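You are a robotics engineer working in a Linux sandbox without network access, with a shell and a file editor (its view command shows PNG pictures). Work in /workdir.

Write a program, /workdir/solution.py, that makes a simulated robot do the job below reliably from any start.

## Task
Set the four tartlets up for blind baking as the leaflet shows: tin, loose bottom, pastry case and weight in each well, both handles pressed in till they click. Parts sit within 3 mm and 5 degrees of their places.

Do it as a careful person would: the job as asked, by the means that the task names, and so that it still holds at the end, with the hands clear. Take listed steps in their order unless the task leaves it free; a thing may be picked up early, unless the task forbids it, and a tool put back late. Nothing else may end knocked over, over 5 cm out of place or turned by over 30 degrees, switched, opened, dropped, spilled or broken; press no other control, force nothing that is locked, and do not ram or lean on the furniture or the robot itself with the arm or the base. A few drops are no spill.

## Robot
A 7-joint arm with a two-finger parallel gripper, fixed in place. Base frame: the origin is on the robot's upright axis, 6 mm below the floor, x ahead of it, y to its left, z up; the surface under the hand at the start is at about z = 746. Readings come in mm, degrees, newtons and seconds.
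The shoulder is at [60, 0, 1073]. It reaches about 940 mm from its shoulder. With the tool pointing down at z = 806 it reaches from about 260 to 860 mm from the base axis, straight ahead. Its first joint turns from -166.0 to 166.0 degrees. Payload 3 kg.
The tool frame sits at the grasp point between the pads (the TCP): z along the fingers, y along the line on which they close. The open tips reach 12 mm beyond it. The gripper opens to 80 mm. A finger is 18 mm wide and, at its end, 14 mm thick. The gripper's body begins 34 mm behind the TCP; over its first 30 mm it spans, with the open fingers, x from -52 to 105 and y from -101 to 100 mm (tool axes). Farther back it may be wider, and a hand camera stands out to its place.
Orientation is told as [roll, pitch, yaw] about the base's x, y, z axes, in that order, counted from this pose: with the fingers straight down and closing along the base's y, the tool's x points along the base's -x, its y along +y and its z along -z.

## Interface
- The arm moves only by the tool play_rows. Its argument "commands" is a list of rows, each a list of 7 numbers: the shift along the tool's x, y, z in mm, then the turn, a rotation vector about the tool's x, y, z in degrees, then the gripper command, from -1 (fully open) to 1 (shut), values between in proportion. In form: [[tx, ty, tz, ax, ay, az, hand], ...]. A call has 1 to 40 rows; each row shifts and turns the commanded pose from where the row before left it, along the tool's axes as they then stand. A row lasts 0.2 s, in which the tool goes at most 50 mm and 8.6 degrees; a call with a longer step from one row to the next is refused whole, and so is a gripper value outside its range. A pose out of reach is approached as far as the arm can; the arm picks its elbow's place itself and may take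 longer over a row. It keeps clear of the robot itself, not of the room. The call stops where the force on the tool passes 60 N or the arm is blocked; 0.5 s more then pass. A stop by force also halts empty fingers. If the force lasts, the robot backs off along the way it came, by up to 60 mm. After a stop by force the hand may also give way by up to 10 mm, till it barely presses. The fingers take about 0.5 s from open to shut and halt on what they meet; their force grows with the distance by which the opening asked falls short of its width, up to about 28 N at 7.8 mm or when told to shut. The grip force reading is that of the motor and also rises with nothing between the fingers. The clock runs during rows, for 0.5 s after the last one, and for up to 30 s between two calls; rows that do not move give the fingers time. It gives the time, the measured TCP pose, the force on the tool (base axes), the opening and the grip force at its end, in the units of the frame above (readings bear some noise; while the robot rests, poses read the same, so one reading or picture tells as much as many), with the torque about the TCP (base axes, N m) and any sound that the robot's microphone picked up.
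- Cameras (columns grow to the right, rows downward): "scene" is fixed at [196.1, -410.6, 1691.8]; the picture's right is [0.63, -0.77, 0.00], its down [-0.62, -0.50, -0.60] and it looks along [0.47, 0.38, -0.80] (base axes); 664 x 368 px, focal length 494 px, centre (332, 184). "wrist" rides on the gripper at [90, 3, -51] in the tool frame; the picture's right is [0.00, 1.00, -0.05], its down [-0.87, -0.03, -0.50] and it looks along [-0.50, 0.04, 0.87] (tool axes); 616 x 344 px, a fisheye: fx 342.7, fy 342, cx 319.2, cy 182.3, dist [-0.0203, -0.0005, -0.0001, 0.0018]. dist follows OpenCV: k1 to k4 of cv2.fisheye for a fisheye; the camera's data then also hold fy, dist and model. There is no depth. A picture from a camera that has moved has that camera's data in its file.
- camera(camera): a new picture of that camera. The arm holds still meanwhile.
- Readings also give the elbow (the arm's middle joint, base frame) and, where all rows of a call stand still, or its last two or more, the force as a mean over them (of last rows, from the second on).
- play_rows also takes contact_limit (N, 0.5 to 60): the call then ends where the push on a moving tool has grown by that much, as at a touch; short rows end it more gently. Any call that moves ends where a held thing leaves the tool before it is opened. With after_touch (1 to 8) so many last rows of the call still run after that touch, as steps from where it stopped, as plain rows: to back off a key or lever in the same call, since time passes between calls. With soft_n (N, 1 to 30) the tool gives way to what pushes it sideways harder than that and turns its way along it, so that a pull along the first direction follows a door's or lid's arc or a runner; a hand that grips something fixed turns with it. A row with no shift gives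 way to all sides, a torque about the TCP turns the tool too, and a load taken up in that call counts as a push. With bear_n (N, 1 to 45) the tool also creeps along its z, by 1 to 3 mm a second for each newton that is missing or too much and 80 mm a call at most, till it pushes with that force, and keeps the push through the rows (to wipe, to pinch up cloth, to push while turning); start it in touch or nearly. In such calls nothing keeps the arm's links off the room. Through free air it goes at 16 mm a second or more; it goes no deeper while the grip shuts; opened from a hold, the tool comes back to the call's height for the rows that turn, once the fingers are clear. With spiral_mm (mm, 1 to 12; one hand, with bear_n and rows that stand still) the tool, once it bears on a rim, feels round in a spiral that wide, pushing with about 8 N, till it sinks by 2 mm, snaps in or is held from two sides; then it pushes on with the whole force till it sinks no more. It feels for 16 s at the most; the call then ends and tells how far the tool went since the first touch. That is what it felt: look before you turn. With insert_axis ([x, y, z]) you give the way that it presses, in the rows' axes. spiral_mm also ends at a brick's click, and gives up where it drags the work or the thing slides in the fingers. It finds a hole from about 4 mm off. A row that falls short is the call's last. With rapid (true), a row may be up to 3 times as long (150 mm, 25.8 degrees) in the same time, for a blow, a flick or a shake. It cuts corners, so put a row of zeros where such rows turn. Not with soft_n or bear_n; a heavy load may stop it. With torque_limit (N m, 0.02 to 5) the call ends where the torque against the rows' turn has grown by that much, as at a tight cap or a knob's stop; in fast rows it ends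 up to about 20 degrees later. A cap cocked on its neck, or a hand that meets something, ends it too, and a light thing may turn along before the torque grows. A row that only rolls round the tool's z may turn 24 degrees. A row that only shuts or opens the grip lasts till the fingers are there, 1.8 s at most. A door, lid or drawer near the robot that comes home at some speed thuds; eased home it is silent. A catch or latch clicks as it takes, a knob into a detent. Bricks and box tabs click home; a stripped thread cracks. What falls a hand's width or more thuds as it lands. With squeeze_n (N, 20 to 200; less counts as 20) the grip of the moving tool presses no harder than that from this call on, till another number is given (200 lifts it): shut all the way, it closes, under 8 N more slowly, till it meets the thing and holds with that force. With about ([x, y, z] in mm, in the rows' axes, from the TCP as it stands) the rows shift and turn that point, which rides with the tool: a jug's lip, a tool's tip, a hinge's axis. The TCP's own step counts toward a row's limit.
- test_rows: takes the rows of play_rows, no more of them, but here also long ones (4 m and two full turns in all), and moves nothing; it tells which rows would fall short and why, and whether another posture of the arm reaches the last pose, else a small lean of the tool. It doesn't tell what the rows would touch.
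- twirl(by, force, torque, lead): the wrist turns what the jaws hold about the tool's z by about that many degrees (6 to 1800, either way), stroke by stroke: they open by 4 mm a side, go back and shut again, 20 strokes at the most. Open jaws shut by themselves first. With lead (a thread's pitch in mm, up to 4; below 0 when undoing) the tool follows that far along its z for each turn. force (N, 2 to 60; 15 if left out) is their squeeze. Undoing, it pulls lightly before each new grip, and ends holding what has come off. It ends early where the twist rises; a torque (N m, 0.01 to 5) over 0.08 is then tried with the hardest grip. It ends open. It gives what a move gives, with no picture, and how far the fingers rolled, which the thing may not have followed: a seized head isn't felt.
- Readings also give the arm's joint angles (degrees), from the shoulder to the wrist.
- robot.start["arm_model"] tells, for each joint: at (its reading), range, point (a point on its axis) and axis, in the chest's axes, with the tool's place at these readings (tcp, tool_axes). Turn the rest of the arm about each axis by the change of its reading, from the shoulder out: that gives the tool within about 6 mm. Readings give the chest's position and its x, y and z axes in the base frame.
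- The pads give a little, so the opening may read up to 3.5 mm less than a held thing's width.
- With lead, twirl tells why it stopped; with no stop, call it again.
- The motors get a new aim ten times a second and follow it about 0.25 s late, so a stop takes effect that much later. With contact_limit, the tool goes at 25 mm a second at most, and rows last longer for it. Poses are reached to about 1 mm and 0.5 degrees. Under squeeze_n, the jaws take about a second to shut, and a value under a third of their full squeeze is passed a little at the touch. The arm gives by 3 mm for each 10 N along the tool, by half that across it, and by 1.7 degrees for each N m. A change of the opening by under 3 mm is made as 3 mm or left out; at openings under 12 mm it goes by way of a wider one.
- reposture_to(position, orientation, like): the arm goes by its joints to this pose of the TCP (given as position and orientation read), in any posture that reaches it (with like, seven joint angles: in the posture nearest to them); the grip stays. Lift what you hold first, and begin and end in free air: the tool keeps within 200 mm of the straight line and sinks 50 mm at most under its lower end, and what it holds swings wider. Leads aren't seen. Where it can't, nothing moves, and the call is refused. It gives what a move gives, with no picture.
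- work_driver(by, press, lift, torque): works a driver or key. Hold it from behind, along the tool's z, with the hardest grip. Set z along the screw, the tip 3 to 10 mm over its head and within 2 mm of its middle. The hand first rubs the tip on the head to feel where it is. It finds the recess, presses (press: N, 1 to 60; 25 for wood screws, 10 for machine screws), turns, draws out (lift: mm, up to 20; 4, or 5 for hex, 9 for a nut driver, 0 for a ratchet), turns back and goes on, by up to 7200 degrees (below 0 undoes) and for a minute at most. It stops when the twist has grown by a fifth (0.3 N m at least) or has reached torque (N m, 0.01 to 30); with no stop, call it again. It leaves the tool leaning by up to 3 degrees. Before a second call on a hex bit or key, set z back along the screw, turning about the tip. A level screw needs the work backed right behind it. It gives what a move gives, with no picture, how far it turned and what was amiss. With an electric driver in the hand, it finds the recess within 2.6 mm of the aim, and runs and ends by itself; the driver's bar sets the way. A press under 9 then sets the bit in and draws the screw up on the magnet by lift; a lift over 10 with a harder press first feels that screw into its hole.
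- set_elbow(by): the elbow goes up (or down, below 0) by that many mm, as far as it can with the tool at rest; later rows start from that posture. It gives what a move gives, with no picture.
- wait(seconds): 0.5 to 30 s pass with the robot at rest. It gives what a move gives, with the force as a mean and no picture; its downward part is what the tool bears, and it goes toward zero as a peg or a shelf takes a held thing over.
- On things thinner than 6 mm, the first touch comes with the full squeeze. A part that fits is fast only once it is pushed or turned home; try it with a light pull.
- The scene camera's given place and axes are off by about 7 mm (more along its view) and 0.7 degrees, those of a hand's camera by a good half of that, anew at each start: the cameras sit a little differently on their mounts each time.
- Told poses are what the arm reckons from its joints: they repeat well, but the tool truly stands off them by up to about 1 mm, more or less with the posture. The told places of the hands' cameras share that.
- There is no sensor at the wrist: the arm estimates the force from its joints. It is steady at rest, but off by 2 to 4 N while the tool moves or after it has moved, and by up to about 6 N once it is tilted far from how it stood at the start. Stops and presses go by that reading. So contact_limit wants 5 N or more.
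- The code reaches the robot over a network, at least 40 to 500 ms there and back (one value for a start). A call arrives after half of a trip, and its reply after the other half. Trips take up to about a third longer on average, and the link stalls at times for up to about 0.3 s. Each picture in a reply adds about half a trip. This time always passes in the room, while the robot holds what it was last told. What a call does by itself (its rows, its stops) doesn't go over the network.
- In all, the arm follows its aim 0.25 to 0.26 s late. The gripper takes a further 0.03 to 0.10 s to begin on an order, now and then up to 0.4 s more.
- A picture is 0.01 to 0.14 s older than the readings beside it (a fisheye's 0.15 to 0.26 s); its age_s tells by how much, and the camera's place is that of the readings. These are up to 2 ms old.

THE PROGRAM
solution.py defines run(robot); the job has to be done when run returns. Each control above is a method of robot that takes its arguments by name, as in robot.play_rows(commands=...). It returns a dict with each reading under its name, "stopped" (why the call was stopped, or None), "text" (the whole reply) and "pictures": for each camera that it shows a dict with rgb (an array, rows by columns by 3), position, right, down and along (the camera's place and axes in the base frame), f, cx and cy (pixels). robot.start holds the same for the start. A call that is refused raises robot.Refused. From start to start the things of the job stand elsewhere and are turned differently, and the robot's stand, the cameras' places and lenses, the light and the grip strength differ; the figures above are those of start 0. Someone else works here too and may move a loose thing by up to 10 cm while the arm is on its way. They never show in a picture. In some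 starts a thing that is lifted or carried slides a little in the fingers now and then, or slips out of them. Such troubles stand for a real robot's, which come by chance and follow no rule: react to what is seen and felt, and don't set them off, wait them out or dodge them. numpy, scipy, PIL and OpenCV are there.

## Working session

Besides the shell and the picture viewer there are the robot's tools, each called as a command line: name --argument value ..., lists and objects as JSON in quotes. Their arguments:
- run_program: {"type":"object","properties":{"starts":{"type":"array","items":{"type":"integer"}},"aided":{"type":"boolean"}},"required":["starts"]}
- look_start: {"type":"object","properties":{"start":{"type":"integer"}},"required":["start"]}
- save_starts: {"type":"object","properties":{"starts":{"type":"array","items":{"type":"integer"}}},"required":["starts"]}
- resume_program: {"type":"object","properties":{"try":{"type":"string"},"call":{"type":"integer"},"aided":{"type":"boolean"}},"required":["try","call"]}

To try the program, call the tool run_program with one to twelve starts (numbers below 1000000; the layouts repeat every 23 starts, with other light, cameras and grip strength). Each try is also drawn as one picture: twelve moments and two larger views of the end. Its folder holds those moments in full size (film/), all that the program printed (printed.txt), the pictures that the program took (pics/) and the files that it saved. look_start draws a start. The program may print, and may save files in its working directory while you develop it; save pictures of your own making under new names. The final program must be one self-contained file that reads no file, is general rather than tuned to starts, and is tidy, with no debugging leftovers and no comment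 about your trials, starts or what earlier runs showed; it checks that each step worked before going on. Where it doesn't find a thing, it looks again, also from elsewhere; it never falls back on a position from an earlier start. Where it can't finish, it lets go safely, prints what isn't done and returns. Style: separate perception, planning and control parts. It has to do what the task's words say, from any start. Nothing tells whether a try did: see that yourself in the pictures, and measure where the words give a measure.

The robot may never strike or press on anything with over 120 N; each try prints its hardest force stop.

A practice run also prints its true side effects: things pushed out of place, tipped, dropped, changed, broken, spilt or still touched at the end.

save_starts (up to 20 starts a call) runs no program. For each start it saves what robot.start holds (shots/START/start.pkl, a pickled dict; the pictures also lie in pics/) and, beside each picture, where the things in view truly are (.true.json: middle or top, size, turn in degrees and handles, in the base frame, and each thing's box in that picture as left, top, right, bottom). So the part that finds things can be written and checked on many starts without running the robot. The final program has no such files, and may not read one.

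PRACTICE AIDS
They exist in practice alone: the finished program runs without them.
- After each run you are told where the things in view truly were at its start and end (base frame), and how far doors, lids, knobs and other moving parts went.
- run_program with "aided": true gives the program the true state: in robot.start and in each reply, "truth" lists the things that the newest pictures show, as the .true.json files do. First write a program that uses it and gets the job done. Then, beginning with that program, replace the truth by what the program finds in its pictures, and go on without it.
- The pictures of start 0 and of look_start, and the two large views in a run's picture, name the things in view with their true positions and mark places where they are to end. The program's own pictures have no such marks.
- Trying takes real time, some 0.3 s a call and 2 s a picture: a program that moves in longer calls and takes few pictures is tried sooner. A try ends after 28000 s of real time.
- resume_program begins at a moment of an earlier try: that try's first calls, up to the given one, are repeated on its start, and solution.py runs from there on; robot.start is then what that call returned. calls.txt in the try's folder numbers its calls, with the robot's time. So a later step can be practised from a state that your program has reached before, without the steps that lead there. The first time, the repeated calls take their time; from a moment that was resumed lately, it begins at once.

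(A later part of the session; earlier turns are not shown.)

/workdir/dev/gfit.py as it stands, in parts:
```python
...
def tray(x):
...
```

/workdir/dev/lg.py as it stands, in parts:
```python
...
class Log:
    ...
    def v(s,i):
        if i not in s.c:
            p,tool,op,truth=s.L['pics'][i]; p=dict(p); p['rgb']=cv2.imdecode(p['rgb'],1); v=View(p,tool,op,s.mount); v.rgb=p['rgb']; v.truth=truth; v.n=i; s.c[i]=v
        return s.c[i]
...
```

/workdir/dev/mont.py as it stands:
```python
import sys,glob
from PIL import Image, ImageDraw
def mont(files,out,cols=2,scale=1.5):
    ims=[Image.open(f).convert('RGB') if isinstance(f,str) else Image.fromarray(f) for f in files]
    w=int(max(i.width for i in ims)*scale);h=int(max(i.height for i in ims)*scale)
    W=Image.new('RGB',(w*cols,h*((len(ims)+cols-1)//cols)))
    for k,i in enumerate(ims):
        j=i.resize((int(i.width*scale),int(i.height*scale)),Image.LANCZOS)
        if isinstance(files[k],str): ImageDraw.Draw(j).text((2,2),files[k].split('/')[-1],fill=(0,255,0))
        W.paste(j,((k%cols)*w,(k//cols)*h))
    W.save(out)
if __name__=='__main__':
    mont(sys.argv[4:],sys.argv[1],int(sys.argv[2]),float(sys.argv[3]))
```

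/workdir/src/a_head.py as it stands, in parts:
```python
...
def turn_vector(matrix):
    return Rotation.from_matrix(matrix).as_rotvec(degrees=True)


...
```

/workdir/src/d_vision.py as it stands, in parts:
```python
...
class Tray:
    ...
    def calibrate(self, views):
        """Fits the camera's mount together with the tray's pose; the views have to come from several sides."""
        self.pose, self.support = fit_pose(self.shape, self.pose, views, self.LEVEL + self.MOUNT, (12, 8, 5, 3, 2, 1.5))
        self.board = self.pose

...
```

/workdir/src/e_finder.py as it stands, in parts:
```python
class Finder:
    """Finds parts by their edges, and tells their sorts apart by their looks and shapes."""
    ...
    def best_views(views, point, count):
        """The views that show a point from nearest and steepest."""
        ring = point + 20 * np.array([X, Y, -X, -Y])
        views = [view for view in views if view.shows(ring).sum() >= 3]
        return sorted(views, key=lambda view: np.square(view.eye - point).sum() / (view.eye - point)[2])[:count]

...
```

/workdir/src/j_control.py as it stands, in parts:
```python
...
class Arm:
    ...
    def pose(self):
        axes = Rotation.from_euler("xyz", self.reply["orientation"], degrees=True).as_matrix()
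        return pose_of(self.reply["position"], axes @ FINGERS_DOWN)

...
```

```bash
cd /workdir && for s in 119 123 127 115; do echo == $s; grep -n "Trying\|REVIEW\|FIND\|TAMP\|STRANGER\|PARK" runs/013_start$s/out.txt | cut -c1-220; done; ls runs/013_start115
```

```text
== 119
64:  FIND [1, 2, 3, 4, 5, 6, 7, 8, 9] ['round tin', 'round bottom', 'round case'] 18
65:  FIND [1, 2, 3, 4, 5, 6, 7, 8, 9] ['round tin'] ['<round tin [ 122.1 -314.1    2.9] tilt 0.0 yaw 0.7 s0.76>ERR [-0.4 -0.3 -0.1] tilt 0 dyaw 0']
107:  plan PARK cost 12.3 w58.0 o73 pick [131.2 411.3   7.6] lean 12 tw 53
148:  plan PARK cost 109.7 w57.2 o72 pick [ 120.2 -312.    18.7] lean 41 tw 102
260:REVIEW [41.2 39.1  3.1] ()
409:  plan PARK cost 14.2 w16.6 o32 pick [-217.6 -172.2   17.7] lean 21 tw 155
469:  plan PARK cost 45.1 w5.9 o21 pick [-233.5  237.1   -3. ] lean 0 tw 175
475:  STRANGER [93] ['handle'] ['<handle [-233.9  201.6  -10.3] tilt 90.0 yaw 85.5 s1.00>']
530:  plan PARK cost 51.6 w14.0 o29 pick [-146.6 -318.3    6.6] lean 0 tw 25
542:Trying again: the arm stopped in row 3: the held thing left the tool; the commanded pose is now the measured one.
544:REVIEW [-157.3 -277.6   85.3] ()
557:  FIND [105, 106, 107] ['handle'] ['<handle [-157.1 -299.5    1.1] tilt 90.0 yaw -154.2 s0.98>']
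559:  plan PARK cost 51.6 w14.0 o29 pick [-148.  -318.4    7.1] lean 0 tw 26
621:REVIEW [-0.5 -0.4  0. ] (110,)
== 123
63:  FIND [1, 2, 3, 4, 5, 6, 7, 8, 9] ['round tin', 'round bottom', 'round case'] 19
64:  FIND [1, 2, 3, 4, 5, 6, 7, 8, 9] ['handle'] ['<handle [-213.4  406.4   10.2] tilt 180.0 yaw 87.6 s0.77>']
309:Trying again: the round case wasn't gripped.
311:REVIEW [  50.6 -376.9    3.1] ()
452:  plan PARK cost 35.3 w5.9 o21 pick [-205.8  441.1   17.5] lean 55 tw -2
521:REVIEW [0.1 0.8 0. ] (110,)
== 127
64:  FIND [1, 2, 3, 4, 5, 6, 7, 8, 9] ['round tin', 'round bottom', 'round case'] 18
65:  FIND [1, 2, 3, 4, 5, 6, 7, 8, 9] ['round tin', 'round weight', 'square tin'] ['<round weight [  18.8 -384.5    9.5] tilt 1.9 yaw -5.2 s0.80>ERR [ 0.5 -1.5 -2.7] tilt 0 dyaw 0', '<square weight [ -94.6 -390.1   12.3]
188:  STRANGER [45] ['round bottom', 'handle'] ['<handle [-180.1  331.6    2.1] tilt 90.0 yaw 132.5 s1.15>']
261:  plan PARK cost 43.9 w61.0 o76 pick [ 133.9 -261.7   12.9] lean 45 tw -176
420:  plan PARK cost 26.4 w5.9 o21 pick [-241.1 -328.2    2.8] lean 7 tw 141
449:  STRANGER [89] ['handle'] ['<handle [-135.5   -0.8    1.2] tilt 90.0 yaw -149.9 s0.88>']
468:REVIEW [  2.7 -98.3  25.1] ()
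498:  plan PARK cost 22.8 w14.0 o22 pick [-205.2  329.6    6.3] lean 7 tw 132
515:Trying again: the arm stopped in row 8: the held thing left the tool; the commanded pose is now the measured one.
517:REVIEW [-86.2 208.1  51. ] ()
530:  FIND [101, 102, 103] ['handle'] ['<handle [-96.6 225.3   5.5] tilt 101.1 yaw 158.5 s1.05>']
532:  plan PARK cost 16.2 w5.9 o21 pick [-127.7  241.9   13.3] lean 9 tw 69
539:  plan PARK cost 15.0 w14.0 o29 pick [-119.4  211.1    7.7] lean 0 tw 159
547:Trying again: the handle slipped out.
550:REVIEW [-97.5 225.8  39.9] ()
563:  FIND [110, 111, 112] ['handle'] ['<handle [-99.1 225.2   4.8] tilt 97.9 yaw 159.5 s1.02>']
565:  plan PARK cost 16.1 w5.9 o21 pick [-130.3  241.7   12.7] lean 12 tw 70
572:  plan PARK cost 14.9 w14.0 o29 pick [-121.5  210.7    7.5] lean 0 tw 159
616:REVIEW [ 1.8 99.4 25. ] ()
634:REVIEW [-0.7  0.9  0. ] (110,)
== 115
63:  FIND [1, 2, 3, 4, 5, 6, 7, 8, 9] ['round tin', 'round bottom', 'round case'] 18
64:  FIND [1, 2, 3, 4, 5, 6, 7, 8, 9] ['round tin', 'round bottom', 'round weight'] ['<round bottom [-15.1 263.9   2.3] tilt 4.0 yaw 8.9 s0.88>ERR [ 1.8  1.  -3.2] tilt 0 dyaw 0', '<square bottom [-107.6  175.1    6.3] t
162:  plan PARK cost 8.4 w43.8 o59 pick [-104.9  174.7   13.8] lean 20 tw 171
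169:Trying again: the square bottom wasn't gripped.
171:REVIEW [-110.1  174.8    6.3] ()
184:  STRANGER [46] ['square bottom', 'round bottom', 'square case'] ['<handle [-178.2  174.9   10.9] tilt 90.5 yaw 129.1 s0.77>']
244:REVIEW [-37.7 -38.1   3. ] ()
254:TAMP <round bottom [-37.3 -37.3   3.5] tilt 0.0 yaw -59.9 s1.01>
261:REVIEW [-37.3 -37.3   3.5] ()
271:  plan PARK cost 7.3 w48.5 o63 pick [-106.5  176.1   14.3] lean 20 tw -153
307:REVIEW [-37.9  40.6   3. ] ()
344:Trying again: the square case slipped out.
346:REVIEW [  88.  -392.2   43.2] ()
359:  FIND [79, 80, 81] ['square case'] ['<square case [  89.3 -391.8    3.4] tilt 5.1 yaw 33.3 s0.85>ERR [ 0.7  1.1 -0.4] tilt 0 dyaw 1']
409:Trying again: the round case slipped out.
411:REVIEW [ 62.6 354.   43.3] ()
424:  FIND [93, 94, 95] ['round case'] ['<round case [ 63.4 353.8   4.1] tilt 0.0 yaw 9.1 s1.09>ERR [0.4 0.7 0.6] tilt 0 dyaw -0']
526:REVIEW [36.8 42.4 24.3] ()
556:  plan PARK cost 22.2 w14.0 o29 pick [-137.4 -114.8    7.3] lean 0 tw -32
666:Trying again: the handle doesn't go in.
677:REVIEW [  1.8 100.5   0.6] ()
709:REVIEW [  3.  100.3  23.5] ()
730:REVIEW [1.5 0.4 0. ] (110,)
calls.txt
film
film.png
log.pkl
out.txt
pics
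printed.txt
solution.py
```

```bash
cd /workdir && grep -n "Trying\|REVIEW\|FIND\|TAMP\|STRANGER\|PARK\|PART" runs/013_start131/out.txt | cut -c1-200 | head -70
```

```text
64:  FIND [1, 2, 3, 4, 5, 6, 7, 8, 9] ['round tin', 'round bottom', 'round case'] 18
65:  FIND [1, 2, 3, 4, 5, 6, 7, 8, 9] ['round tin', 'round bottom', 'round weight'] 9
85:PART <square tin [-27.9 162.5   4.6] tilt 0.0 yaw 13.8 s0.84>
104:PART <square tin [ 62.2 187.2   4.4] tilt 0.0 yaw 42.8 s0.81>
123:PART <round tin [ -14.3 -195.     3.5] tilt 0.0 yaw 7.5 s0.83>
142:PART <round tin [ 53.3 261.3   3.9] tilt 0.0 yaw 7.6 s0.78>
162:PART <square bottom [-19.4 260.4   9.8] tilt 1.3 yaw 65.7 s0.80>
171:Trying again: the square bottom slipped out.
174:REVIEW [-17.4 259.3  22.5] ()
187:  FIND [46, 47, 48] ['square bottom'] ['<square bottom [-49.3 274.7  -5.1] tilt 0.0 yaw 66.2 s0.96>ERR [ 0.8 -0.2  3.9] tilt 0 dyaw -0']
188:PART <square bottom [-49.3 274.7  -5.1] tilt 0.0 yaw 66.2 s0.96>
198:Trying again: the square bottom wasn't gripped.
200:REVIEW [-47.6 274.7  -5.5] ()
208:PART <square bottom [-18.2 349.    9.9] tilt 2.1 yaw 14.9 s0.82>
213:PART <square bottom [-16.7 346.5   5.1] tilt 0.9 yaw 15.3 s1.10>
232:PART <round bottom [-105.   169.5    5.5] tilt 0.0 yaw 7.6 s0.67>
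237:PART <round bottom [-101.6  170.     7.6] tilt 0.5 yaw 7.6 s1.10>
256:PART <round bottom [-112.1  258.3    6.2] tilt 0.0 yaw 7.6 s0.66>
275:REVIEW [-39.6 -40.7   3.1] ()
284:PART <square bottom [-49.4 274.6  -5.5] tilt 0.0 yaw 66.3 s0.99>
293:Trying again: the square bottom wasn't gripped.
295:REVIEW [-49.8 274.8  -5.9] ()
303:PART <square bottom [-49.5 275.7  -5.1] tilt 0.0 yaw 66.3 s0.94>
312:Trying again: the square bottom wasn't gripped.
314:REVIEW [-51.  276.2  -5.6] ()
322:PART <square bottom [-48.4 274.6  -6.2] tilt 0.0 yaw 66.2 s0.97>
323:Trying again: there is no room to take the square bottom.
324:REVIEW [-48.4 274.6  -6.2] ()
332:PART <square bottom [-49.  274.9  -5.1] tilt 0.0 yaw 66.2 s0.90>
352:REVIEW [ 38.5 -37.4   5.4] ()
362:TAMP <square bottom [ 37.9 -37.8   4.9] tilt 0.0 yaw 4.6 s0.77>
368:REVIEW [ 37.9 -37.8   4.9] ()
377:PART <square case [  72.6 -276.5    4.3] tilt 0.0 yaw -11.2 s0.86>
396:PART <square case [ 116.2 -369.2    3.4] tilt 0.0 yaw 24.8 s0.83>
415:PART <round case [  53.4 -183.6    4.4] tilt 0.0 yaw 6.7 s0.94>
434:PART <round case [ 93.6 362.1   4.4] tilt 0.0 yaw 7.8 s0.88>
454:REVIEW [38.8 42.4 16.3] ()
463:PART <square weight [-170.4  -96.7   11.8] tilt 0.0 yaw -14.3 s0.79>
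482:PART <square weight [  15.4 -367.9   13.7] tilt 1.2 yaw 43.4 s0.77>
487:  STRANGER [105] ['round weight', 'handle'] ['<handle [ -73.2 -406.8   -0.1] tilt 79.3 yaw 156.2 s0.68>']
502:PART <round weight [ -59.2 -270.    11.8] tilt 0.0 yaw 5.8 s0.72>
521:PART <round weight [-193.3 -416.1    4.8] tilt 33.4 yaw 4.3 s0.73>
528:PART <round weight [-196.9 -416.     6.5] tilt 31.5 yaw 4.1 s0.70>
550:REVIEW [38.7 36.9 24.4] ()
559:PART <handle [-192.6  261.7    0.6] tilt 99.3 yaw -156.9 s0.91>
560:  plan PARK cost 117.9 w5.9 o21 pick [-226.2  248.2    3. ] lean 31 tw 110
570:Trying again: the handle slipped out.
573:REVIEW [-201.8  259.3   47.1] ()
586:  FIND [125, 126, 127] ['handle'] ['<handle [-195.7  255.1    1. ] tilt 99.4 yaw -163.3 s0.71>']
587:  FIND [125, 126, 127] ['handle'] ['<handle [-195.7  255.     1.1] tilt 99.5 yaw -163.3 s0.71>', '<handle [-313.9  122.2    0.7] tilt 40.3 yaw 171.6 s0.61>']
607:  FIND [125, 126, 127, 128, 129, 130, 131, 132, 133] ['handle'] ['<handle [-195.1  253.5    1.8] tilt 92.4 yaw -163.7 s0.65>']
608:  FIND [125, 126, 127, 128, 129, 130, 131, 132, 133] ['handle'] ['<handle [ -88.2 -402.1    1.3] tilt 89.2 yaw 155.7 s1.00>', '<handle [-195.2  253.5    1.9] tilt 92.7 yaw -163.6 s0.65>']
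609:PART <handle [ -88.  -401.8    2.6] tilt 90.0 yaw 155.3 s0.95>
610:Trying again: there is no room to take the handle.
611:REVIEW [ -88.  -401.8    2.6] ()
626:  FIND [138, 139, 140] ['handle'] []
627:  FIND [138, 139, 140] ['handle'] ['<handle [ -88.4 -401.8    2.4] tilt 90.0 yaw 155.3 s0.96>ERR [  20.5 -664.6    4.2] tilt 94 dyaw -24']
628:PART <handle [ -87.9 -401.2    1.2] tilt 90.0 yaw 155.1 s0.88>
629:Trying again: there is no room to take the handle.
630:REVIEW [ -87.9 -401.2    1.2] ()
645:  FIND [144, 145, 146] ['handle'] []
646:  FIND [144, 145, 146] ['handle'] ['<handle [ -88.6 -402.     1.4] tilt 90.0 yaw 155.2 s1.02>ERR [  20.4 -664.8    3.2] tilt 94 dyaw -24']
647:PART <handle [ -88.6 -402.     1.4] tilt 90.0 yaw 155.2 s1.02>
648:Trying again: there is no room to take the handle.
649:REVIEW [ -88.6 -402.     1.4] ()
664:  FIND [150, 151, 152] ['handle'] []
665:  FIND [150, 151, 152] ['handle'] ['<handle [ -88.9 -402.4    2.4] tilt 90.0 yaw 155.4 s0.95>ERR [  20.  -665.2    4.2] tilt 94 dyaw -24']
666:PART <handle [ -88.9 -402.4    2.4] tilt 90.0 yaw 155.4 s0.95>
667:Trying again: there is no room to take the handle.
668:REVIEW [ -88.9 -402.4    2.4] ()
```

```bash
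cd /workdir && sed -n '66,100p;162,200p' runs/013_start131/out.txt | cut -c1-220; grep -h SURVEY runs/013_start*/out.txt
```

```text
SURVEY [697.4  76.9 756. ] 0.5079782438250572 [ 2.1  5.3 -7.7] 18 872 cpu 171.189212352
   <round case [  53.4 -183.6    4.4] tilt 0.0 yaw 6.7 s0.94>
   <handle [-192.6  261.7    0.6] tilt 99.3 yaw -156.9 s0.91>
   <round case [ 93.6 362.1   4.4] tilt 0.0 yaw 7.8 s0.88>
   <square case [  72.6 -276.5    4.3] tilt 0.0 yaw -11.2 s0.86>
   <handle [ -87.9 -400.5    3.2] tilt 90.0 yaw 155.2 s0.86>
   <square tin [-27.9 162.5   4.6] tilt 0.0 yaw 13.8 s0.84>
   <round tin [ -14.3 -195.     3.5] tilt 0.0 yaw 7.5 s0.83>
   <square case [ 116.2 -369.2    3.4] tilt 0.0 yaw 24.8 s0.83>
   <square tin [ 62.2 187.2   4.4] tilt 0.0 yaw 42.8 s0.81>
   <square bottom [-18.2 349.    9.9] tilt 2.1 yaw 14.9 s0.82>
   <square bottom [-19.4 260.4   9.8] tilt 1.3 yaw 65.7 s0.80>
   <square weight [-170.4  -96.7   11.8] tilt 0.0 yaw -14.3 s0.79>
   <round tin [ 53.3 261.3   3.9] tilt 0.0 yaw 7.6 s0.78>
   <square weight [  15.4 -367.9   13.7] tilt 1.2 yaw 43.4 s0.77>
   <round weight [-193.3 -416.1    4.8] tilt 33.4 yaw 4.3 s0.73>
   <round weight [ -59.2 -270.    11.8] tilt 0.0 yaw 5.8 s0.72>
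   <round bottom [-105.   169.5    5.5] tilt 0.0 yaw 7.6 s0.67>
   <round bottom [-112.1  258.3    6.2] tilt 0.0 yaw 7.6 s0.66>
PART <square tin [-27.9 162.5   4.6] tilt 0.0 yaw 13.8 s0.84>
  plan direct cost 1.5 w58.0 o73 pick [-27.9 162.5  17.5] lean 0 tw 14
    t104 n15 [-25.9 162.1  62.4] lean 0 tw 14 e2.0/0.3 F[-0.6, 2.4, -1.4] w73.0 g0.0  q[21,41,0,96,0,42,14] el2  
    pic 30
  refit [30] <square tin [-27.9 162.5   4.6] tilt 0.0 yaw 13.8 s0.84> -> <square tin [-26.7 162.4   3.4] tilt 0.0 yaw 13.4 s1.06> ERR [1.4 0.5 3.4] tilt 0 dyaw -0 
    t106 n1 [-26.  162.2  41.7] lean 0 tw 14 e0.8/0.4 F[0.6, 1.1, -1.1] w73.0 g0.0 feel   
    t108 n1 [-26.8 162.7  15.5] lean 0 tw 13 e0.8/0.4 F[-1.6, 1.3, 1.0] w73.0 g0.0 feel   
    t109 n1 [-26.8 162.7  15.7] lean 0 tw 13 e0.2/0.0 F[-1.7, 1.1, 1.6] w56.3 g63.2    
    t110 n4 [-27.4 162.6  54.2] lean 0 tw 13 e0.8/0.0 F[0.1, 2.8, -0.3] w56.3 g63.2    
    t112 n5 [-39.2  39.3  54.8] lean 0 tw -0 e0.2/0.3 F[-0.9, 2.2, -0.1] w56.3 g62.8  q[15,33,-4,112,3,33,16] el11  
    pic 31
  inhand 31 <square tin [-40.2  39.4  43. ] tilt 0.2 yaw 0.2 s1.45> (array([ 1.1,  0.2, -0.6]), array([ 0.2,  0. , -0.1])) ERR [0.7 0.3 3.9] tilt 0 dyaw -0
  tray True [ 0.9 -0.1] 0.2
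    t113 n1 [-37.   38.2  38.4] lean 0 tw 0 e0.5/0.4 F[-1.6, 3.9, -0.3] w56.3 g62.7 feel   
    t115 n7 [-37.1  39.7  22.7] lean 0 tw -0 e1.0/0.1 F[-1.8, 3.2, 1.7] w56.3 g62.9 feel   
    t116 n1 [-37.5  39.4  22.3] lean 0 tw -0 e0.6/0.2 F[-1.6, 2.0, -0.1] w63.2 g0.0    
PART <square bottom [-19.4 260.4   9.8] tilt 1.3 yaw 65.7 s0.80>
  plan direct cost 6.0 w41.0 o56 pick [-18.1 260.   17.7] lean 10 tw -24
    t171 n10 [-16.2 260.7  62.2] lean 10 tw -25 e1.5/0.3 F[-0.5, 0.6, 1.7] w56.1 g0.1  q[26,56,-1,67,10,63,52] el3  
    pic 42
  refit [42] <square bottom [-19.4 260.4   9.8] tilt 1.3 yaw 65.7 s0.80> -> <square bottom [-17.4 259.5   8.1] tilt 0.4 yaw 65.4 s1.07> ERR [ 1.4 -0.5  5.1] tilt 0 dyaw -0 
    t172 n1 [-16.1 259.1  40.9] lean 10 tw -25 e0.2/0.3 F[-1.7, 1.0, 1.0] w56.1 g0.0 feel   
    t174 n1 [-16.3 259.1  15.8] lean 11 tw -25 e0.3/0.2 F[-1.3, 0.9, -0.4] w56.1 g0.0 feel   
    t175 n1 [-16.3 259.   15.7] lean 11 tw -25 e0.1/0.0 F[-1.3, 0.9, -0.4] w39.0 g62.9    
    t176 n3 [-16.2 258.8  30.1] lean 11 tw -25 e11.4/0.0 F[-1.9, 2.1, 0.4] w21.1 g0.1   STOP row 2: the held thing left the tool; the commande 
Trying again: the square bottom slipped out.
    t177 n1 [-16.1 258.9  30.3] lean 11 tw -25 e0.2/0.0 F[-1.8, 2.4, 0.2] w46.1 g0.2    
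    t179 n1 [-16.6 258.8  65.6] lean 11 tw -25 e0.6/0.1 F[-2.3, 2.3, -0.2] w46.1 g0.0 feel   
REVIEW [-17.4 259.3  22.5] ()
    t182 n11 [  8.7 260.9 120.8] lean 13 tw 51 e0.5/0.2 F[-0.7, 0.9, 0.4] w46.1 g0.2  q[17,58,12,56,0,73,-19] el19  
    pic 43
    t184 n8 [ -9.9 262.8 125.6] lean 1 tw 0 e0.7/0.2 F[-0.8, 3.1, -0.2] w46.1 g0.0  q[28,46,-1,76,0,55,34] el3  
    pic 44
    t186 n6 [ -7.5 249.8 121.1] lean 3 tw -44 e0.8/0.5 F[-1.0, 1.1, 1.1] w46.1 g0.1  q[31,45,-7,79,9,54,72] el17  
    pic 45
    t190 n13 [ -0.  221.1 208.8] lean 13 tw 51 e0.5/0.3 F[-0.2, 2.2, 0.9] w46.1 g0.0  q[13,45,11,66,1,76,-21] el20  
    pic 46
    t192 n8 [-54.3 263.4 214.7] lean 2 tw -0 e0.6/0.6 F[-0.3, 0.7, -1.7] w46.1 g0.0  q[28,32,0,86,-1,59,38] el1  
    pic 47
    t195 n7 [-22.1 283.6 208.7] lean 4 tw -46 e0.5/0.4 F[0.0, 2.6, 1.2] w46.1 g0.0  q[31,44,-5,66,6,71,79] el10  
    pic 48
  FIND [46, 47, 48] ['square bottom'] ['<square bottom [-49.3 274.7  -5.1] tilt 0.0 yaw 66.2 s0.96>ERR [ 0.8 -0.2  3.9] tilt 0 dyaw -0']
PART <square bottom [-49.3 274.7  -5.1] tilt 0.0 yaw 66.2 s0.96>
  plan direct cost 35.7 w41.0 o56 pick [-49.3 274.7   6.9] lean 0 tw -24
    t197 n6 [-49.5 275.3  52.2] lean 0 tw -24 e0.7/0.1 F[-1.0, 0.5, -0.5] w56.1 g0.0  q[31,49,-2,83,1,47,60] el5  
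    pic 49
  refit [49] <square bottom [-49.3 274.7  -5.1] tilt 0.0 yaw 66.2 s0.96> -> <square bottom [-47.6 274.7  -5.5] tilt 0.0 yaw 66.3 s0.88> ERR [ 2.5 -0.5  3.5] tilt 0 dyaw -0 
    t199 n1 [-48.3 273.9  30.6] lean 0 tw -24 e1.4/0.2 F[-0.5, 0.5, 0.3] w56.1 g0.0 feel   
    t200 n1 [-47.1 275.1  31.8] lean 0 tw -23 e0.7/0.3 F[-0.8, 0.1, 0.3] w56.1 g0.1 feel   
    t201 n1 [-47.1 274.8  11.5] lean 0 tw -24 e0.5/0.2 F[0.5, 0.4, 1.1] w56.1 g0.0 feel   
    t202 n4 [-48.4 274.8   3. ] lean 0 tw -24 e1.0/0.2 F[0.7, 0.4, 1.0] w56.0 g0.0 feel   
    t203 n1 [-48.3 274.8   3. ] lean 0 tw -24 e0.1/0.0 F[0.8, 0.6, 1.1] w56.1 g0.1    
Trying again: the square bottom wasn't gripped.
    t205 n1 [-48.3 275.   37.6] lean 0 tw -24 e0.4/0.0 F[-0.4, 0.7, -0.9] w56.1 g0.1 feel   
REVIEW [-47.6 274.7  -5.5] ()
SURVEY [708.6  37.  764.4] 0.5639825070337403 [ 1.9 -1.2  3.3] 18 1270 cpu 89.950254294
SURVEY [691.7 131.6 767. ] 0.5394637109269157 [ 1.7 -1.9  0. ] 18 879 cpu 184.887147039
SURVEY [ 699.6 -125.2  758.8] 0.59699301120545 [ 0.2  3.2 -5. ] 18 808 cpu 54.751684799
SURVEY [ 678.1 -128.5  749.7] 0.634685411136918 [ 1.9 -4.1  0.6] 18 1852 cpu 27.333254289
SURVEY [715.4 -58.4 753.8] 0.5617930982131821 [ 3.4 -3.6 -1.8] 18 409 cpu 233.502741457
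SURVEY [697.4  76.9 756. ] 0.5079782438250572 [ 2.1  5.3 -7.7] 18 872 cpu 171.189212352
```

View /workdir/runs/013_start131/film.png

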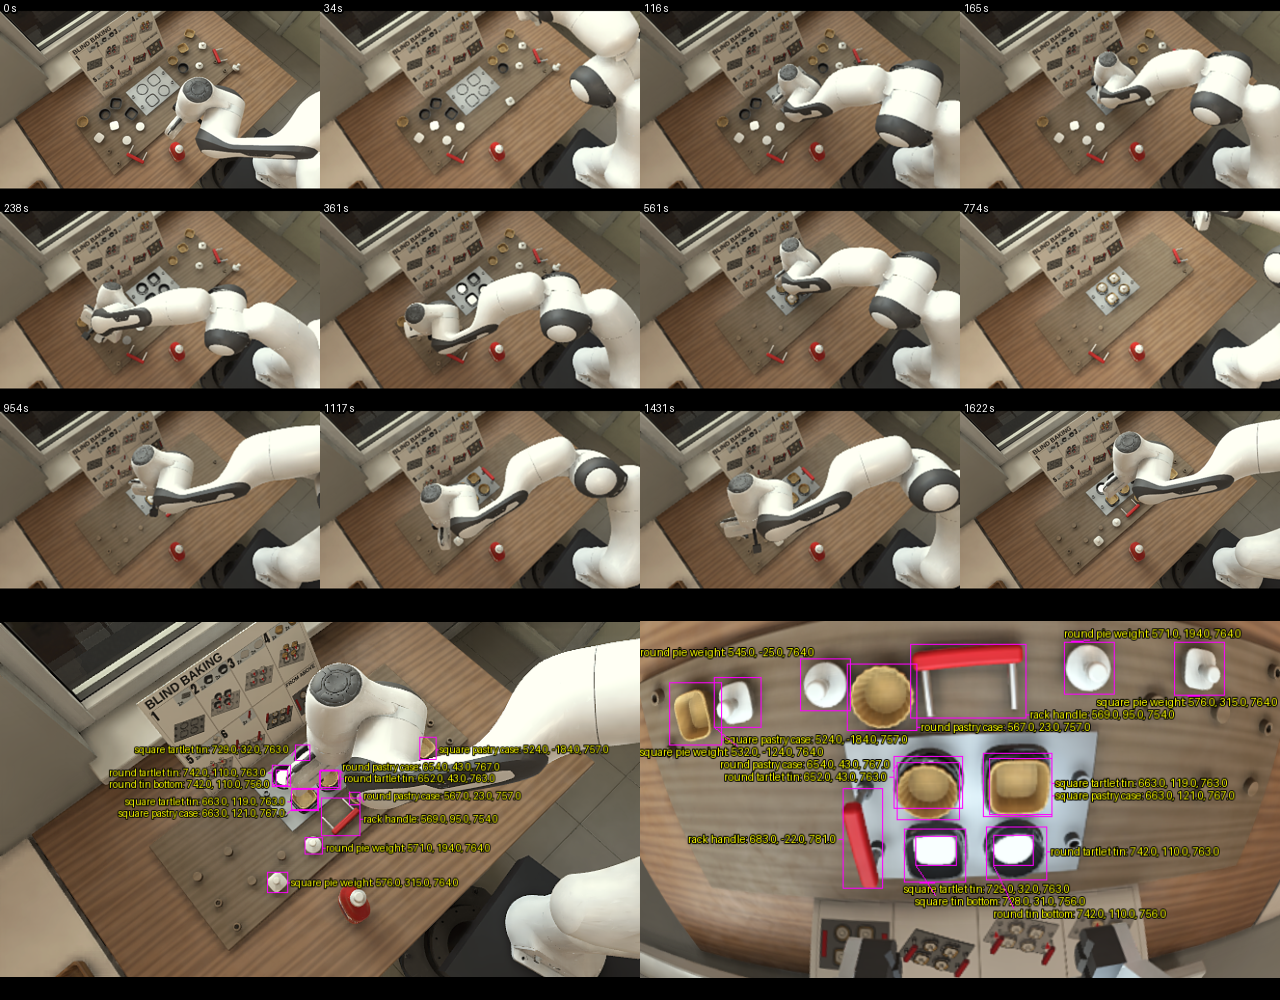

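```bash
cd /workdir/dev && cat ds.py | head -40; cat > t30.py <<'E'
from lg import *
for run in sys.argv[1:]:
    L=Log(run); st=L.states[0]; n=st['npic']
    L.mount[:]=st['mount']
    tr=[x for i in range(1,n) for x in L.v(i).truth if x['name']=='tartlet rack']
    print(run,n,'truth',tr[0]['centre'] if tr else None,'mine',L.tray.pose[:3,3],L.mount[:3,3],turn_vector(L.mount[:3,:3]))
    views=[L.v(i) for i in range(1,n)]
    best=Finder.best_views(views[:n-8],L.tray.pose[:3,3],9); print([v.n for v in best])
    for k in range(4):
        L.tray.calibrate(best); print('  again',L.tray.pose[:3,3],round(L.tray.support,3),L.mount[:3,3],turn_vector(L.mount[:3,:3]))
E
OMP_NUM_THREADS=1 python3 t30.py 013_start131 013_start119 013_start127; grep -h "ERR" ../runs/013_start119/out.txt | grep -o "ERR [^]]*]" | head -30 | tr '\n' ' '
```

```text
import sys,pickle,glob,time
sys.path.insert(0,'/workdir/dev')
from mont import mont
for f in sorted(glob.glob('/workdir/src/*.py')): exec(compile(open(f).read(),f,'exec'))
np.set_printoptions(precision=2,suppress=True,linewidth=200)
STARTS=[69,72,73,77,80,81,85,87,89,91]
def rpose(r): return pose_of(r['position'],Rotation.from_euler('xyz',r['orientation'],degrees=True).as_matrix()@FINGERS_DOWN)
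def loadset(s):
    L=pickle.load(open(f'/workdir/runs/007_start{s}/log.pkl','rb')); mount=np.eye(4); V={}
    for t,r in L[2:]:
        v=View(r['pictures']['wrist'],rpose(r['pose']),r['pose']['grip_width'],mount); v.rgb=np.asarray(r['pictures']['wrist']['rgb']); v.r=r
        V.setdefault(t,[]).append(v)
    truth={}
    for t,r in L:
        if t!='tray':
            for x in r['truth']: truth[(x['name'],round(x['centre'][0]/10),round(x['centre'][1]/10))]=x
    return V,mount,list(truth.values()),L
def draw(v,items,scale=2,crop=None,col=(0,255,0)):
    im=cv2.resize(v.rgb,None,fx=scale,fy=scale,interpolation=cv2.INTER_CUBIC);U=[]
    fr=cv2.resize(v.free,None,fx=scale,fy=scale,interpolation=cv2.INTER_NEAREST); im[cv2.morphologyEx(fr,cv2.MORPH_GRADIENT,np.ones((2,2)))>0]=(0,128,255)
    for sh,po in items:
        P=sh.edges(po,v.eye)[0]; u=v.project(P); U.append(u)
        for p in u[v.shows(P)]: cv2.circle(im,tuple(np.round((p+.5)*scale-.5).astype(int)),1 if scale>2 else 0,col,-1)
    if crop:
        U=np.vstack(U);c=((U.min(0)+U.max(0))/2*scale)
        im=cv2.getRectSubPix(im,(crop,crop),tuple(np.round(c)+.5))
    return im
def kind_of(name):
    fam='bottom' if 'bottom' in name else 'tin' if 'tin' in name else 'case' if 'case' in name else 'weight' if 'weight' in name else 'handle'
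    return [k for k in KINDS if k.family==fam and name.startswith(k.form)][0]
def tpose(x):
    k=kind_of(x['name']); R=turn([0,0,x['yaw']]); c=np.array(x['centre'],float)
    if not x['tilt']: c[2]=(c[2]+sum(x['foot_top_z']))/3
    return pose_of(c-R@k.shape.middle,R)
013_start131 30 truth None mine [697.35  76.95 755.95] [ 2.07  5.26 -7.69] [ 0.58 -0.26  0.15]
[22, 17, 20, 18, 19, 21, 9, 10, 13]
  again [697.36  76.95 756.  ] 0.508 [ 2.07  5.31 -7.72] [ 0.58 -0.26  0.15]
  again [697.35  76.95 755.99] 0.509 [ 2.07  5.31 -7.72] [ 0.58 -0.26  0.15]
  again [697.35  76.95 755.99] 0.509 [ 2.07  5.31 -7.72] [ 0.59 -0.26  0.15]
  again [697.35  76.95 755.99] 0.509 [ 2.07  5.31 -7.72] [ 0.59 -0.26  0.15]
013_start119 30 truth None mine [ 699.62 -125.2   758.85] [ 0.15  3.24 -5.02] [-0.62  0.14 -0.4 ]
[22, 17, 20, 18, 19, 21, 14, 10, 9]
  again [ 699.63 -125.2   758.85] 0.597 [ 0.15  3.24 -5.02] [-0.62  0.14 -0.4 ]
  again [ 699.63 -125.2   758.84] 0.597 [ 0.14  3.23 -5.01] [-0.62  0.14 -0.4 ]
  again [ 699.63 -125.2   758.82] 0.598 [ 0.14  3.22 -5.01] [-0.62  0.14 -0.4 ]
  again [ 699.63 -125.2   758.82] 0.598 [ 0.14  3.22 -5.  ] [-0.62  0.14 -0.4 ]
013_start127 30 truth None mine [715.39 -58.42 753.77] [ 3.39 -3.61 -1.78] [-0.09  0.45  0.46]
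[22, 17, 20, 18, 19, 21, 14, 9, 10]
  again [715.39 -58.42 753.77] 0.562 [ 3.39 -3.62 -1.78] [-0.09  0.45  0.46]
  again [715.39 -58.42 753.77] 0.562 [ 3.39 -3.62 -1.78] [-0.09  0.45  0.46]
  again [715.39 -58.42 753.77] 0.562 [ 3.39 -3.62 -1.78] [-0.09  0.45  0.46]
  again [715.38 -58.42 753.77] 0.562 [ 3.39 -3.62 -1.78] [-0.09  0.45  0.46]
ERR [-0.4 -0.3 -0.1] ERR [-0.4 -0.3 -0.6] ERR [ 0.  -0.5  0.1] ERR [-0.2 -0.7 -0.7] ERR [-0.7  1.4 -1. ] ERR [-0.1  0.  -0. ] ERR [ 0.2 -0.4 -0.5] ERR [ 0.5 -1.1 -0.5] ERR [ 0.9 -0.4 -0.3] ERR [ 0.1 -0.8 -0.1] ERR [0.1 0.1 0.1] ERR [-0.1 -0.7  0.8] ERR [-0.3 -0.1 -0.1] ERR [-0.1 -0.5 -0.3] ERR [-0.  -0.4  0.2] ERR [ 0.3 -0.7 -0.2] ERR [-0.4 -1.  -0.4] ERR [-0.4 -0.3 -0. ] ERR [-0.1  0.5 -0.2] ERR [ 0.6 -0.1 -1. ] ERR [ 0.4  0.  -0.7] ERR [ 0.8 -0.7 -0. ] ERR [-0.2 -0.1 -0.4] ERR [-0.7 -0.2 -0.4] ERR [-0.2 -0.6 -0. ] ERR [ 0.5 -0.1 -0.8] ERR [-0.1 -0.5 -0.6] ERR [ 0.5 -0.7 -0. ] ERR [ 0.3 -0.5  0. ] ERR [-0.4  0.3  0.1] 
```

```bash
cd /workdir && grep -n "Trying\|REVIEW\|FIND\|TAMP\|STRANGER\|PARK\|PART\|PRESS" runs/013_start131/out.txt | cut -c1-150 | sed -n '71,130p'
```

```text
683:  FIND [156, 157, 158] ['handle'] []
684:  FIND [156, 157, 158] ['handle'] ['<handle [ -88.1 -402.3    1.8] tilt 90.0 yaw 155.2 s0.96>ERR [  20.9 -665.1    3.6] tilt 94 dyaw -24']
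685:PART <handle [ -88.1 -402.3    1.8] tilt 90.0 yaw 155.2 s0.96>
686:Trying again: there is no room to take the handle.
687:REVIEW [ -88.1 -402.3    1.8] ()
702:  FIND [162, 163, 164] ['handle'] []
703:  FIND [162, 163, 164] ['handle'] ['<handle [ -88.  -402.1    1.8] tilt 90.0 yaw 155.4 s1.02>ERR [  20.9 -665.     3.6] tilt 94 dyaw -24']
704:PART <handle [ -88.  -402.1    1.8] tilt 90.0 yaw 155.4 s1.02>
705:Trying again: there is no room to take the handle.
706:REVIEW [ -88.  -402.1    1.8] ()
721:  FIND [168, 169, 170] ['handle'] []
722:  FIND [168, 169, 170] ['handle'] ['<handle [ -87.5 -401.7    1.7] tilt 90.0 yaw 155.7 s0.86>ERR [  21.4 -664.7    3.5] tilt 94 dyaw -24']
744:  FIND [171, 172, 173, 174, 175, 176, 177] ['handle'] ['<handle [-195.3  252.9    1.8] tilt 90.0 yaw -164.4 s0.78>']
745:  FIND [171, 172, 173, 174, 175, 176, 177] ['handle'] ['<handle [-194.9  253.3    0.8] tilt 82.9 yaw -164.1 s1.14>', '<handle [ -87.9 -401.7    3.
746:PART <round weight [39.9 36.4 24.6] tilt 0.0 yaw -75.0 s1.04>
765:PART <handle [-194.9  253.3    0.8] tilt 82.9 yaw -164.1 s1.14>
766:  plan PARK cost 135.2 w14.0 o29 pick [-198.2  272.9   12.6] lean 28 tw 19
772:PART <handle [-193.9  253.5    2.4] tilt 100.8 yaw -163.2 s1.02>
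773:  plan PARK cost 105.3 w14.0 o29 pick [-196.8  275.8    7.6] lean 29 tw 12
793:PART <handle [-136.3    0.7    1.5] tilt 90.0 yaw -120.9 s0.87>
817:PRESS <handle [  -0.4 -102.7   24.9] tilt 0.8 yaw -179.7 s1.16>
829:PART <handle [ -87.9 -401.9    2.2] tilt 90.0 yaw 155.5 s0.95>
830:  plan PARK cost 146.4 w5.9 o21 pick [-122.  -392.4    9.3] lean 20 tw -115
844:Trying again: there is no room to put the handle down.
854:REVIEW [-137.     0.    11.6] ()
868:  FIND [198, 199, 200] ['handle'] ['<handle [-127.3   -0.2    1.9] tilt 90.0 yaw 92.7 s0.75>']
869:  FIND [198, 199, 200] ['handle'] ['<handle [-127.3   -0.2    1.9] tilt 90.0 yaw 92.7 s0.75>']
895:  FIND [198, 199, 200, 201, 202, 203, 204, 205, 206] ['handle'] ['<handle [-127.3   -0.3    1.7] tilt 90.0 yaw 92.7 s0.80>']
896:PART <handle [  0.5 -98.4  24.8] tilt 0.0 yaw 179.5 s0.69>
897:Trying again: there is no room to take the handle.
898:REVIEW [  0.5 -98.4  24.8] ()
907:PART <round weight [-36.6 -35.7  25. ] tilt 0.0 yaw -0.2 s0.84>
908:  plan PARK cost 1.0 w16.6 o32 pick [-36.6 -35.7  39.2] lean 0 tw -45
912:PART <round weight [-39.7 -39.4  24.9] tilt 0.0 yaw -0.2 s1.15>
913:  plan PARK cost 1.0 w16.6 o32 pick [-39.7 -39.4  39.2] lean 0 tw -45
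930:PART <square weight [-35.4  41.8  24.4] tilt 0.0 yaw -0.6 s0.89>
931:  plan PARK cost 1.8 w16.6 o32 pick [-35.4  41.8  38.7] lean 0 tw -1
935:PART <square weight [-38.1  38.7  24.5] tilt 0.0 yaw -0.3 s1.17>
936:  plan PARK cost 1.6 w16.6 o32 pick [-38.1  38.7  38.7] lean 0 tw -0
953:PART <round weight [40.8 41.5 24.1] tilt 0.0 yaw -30.2 s0.81>
954:  plan PARK cost 6.8 w16.6 o32 pick [40.6 41.8 38.3] lean 10 tw 135
958:PART <round weight [36.7 39.5 24.2] tilt 0.0 yaw -30.2 s0.81>
959:  plan PARK cost 6.4 w16.6 o32 pick [36.4 39.8 38.4] lean 10 tw 135
970:  STRANGER [221] ['handle'] ['<handle [-128.4   11.6   10.7] tilt 85.6 yaw 92.0 s0.70>ERR [-111.4  127.4  -14.4] tilt 0 dyaw 2']
977:PART <square case [-36.7  43.   13.8] tilt 0.0 yaw -0.6 s1.07>
986:Trying again: the square case wasn't gripped.
988:REVIEW [-37.4  40.2  14.4] ()
1026:  FIND [227, 228, 229, 230, 231, 232, 233] ['round bottom'] []
1027:  FIND [227, 228, 229, 230, 231, 232, 233] ['round bottom'] []
1028:PART <square weight [ 39.1 -41.2  25.4] tilt 0.0 yaw 0.2 s1.05>
1029:  plan PARK cost 8.8 w16.6 o32 pick [ 39.1 -41.2  39.7] lean 0 tw 0
1046:REVIEW [-137.   220.    17.5] ()
1060:  FIND [240, 241, 242] ['round bottom', 'square weight'] ['<square weight [-151.3  219.9   11.1] tilt 0.0 yaw 0.4 s0.79>ERR [ 0.5 -0.1  3. ] tilt
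1061:  FIND [240, 241, 242] ['round bottom', 'square weight'] ['<square weight [-151.2  219.9   11. ] tilt 0.0 yaw 90.3 s0.79>ERR [ 0.6 -0.1  2.9] til
1089:  FIND [240, 241, 242, 243, 244, 245, 246, 247, 248] ['round bottom', 'square bottom', 'square weight'] ['<square weight [-151.3  219.8   11.2] t
1090:  FIND [240, 241, 242, 243, 244, 245, 246, 247, 248] ['round bottom', 'square bottom'] []
1091:PART <round tin [-39.9 -37.8   9.1] tilt 17.0 yaw 29.4 s1.04>
1098:PART <round tin [-39.2 -39.3   9.4] tilt 0.0 yaw 30.3 s1.06>
1103:PART <round tin [-39.  -40.   10.1] tilt 15.7 yaw 30.0 s1.18>
1108:Trying again: the round tin isn't where it was.
```

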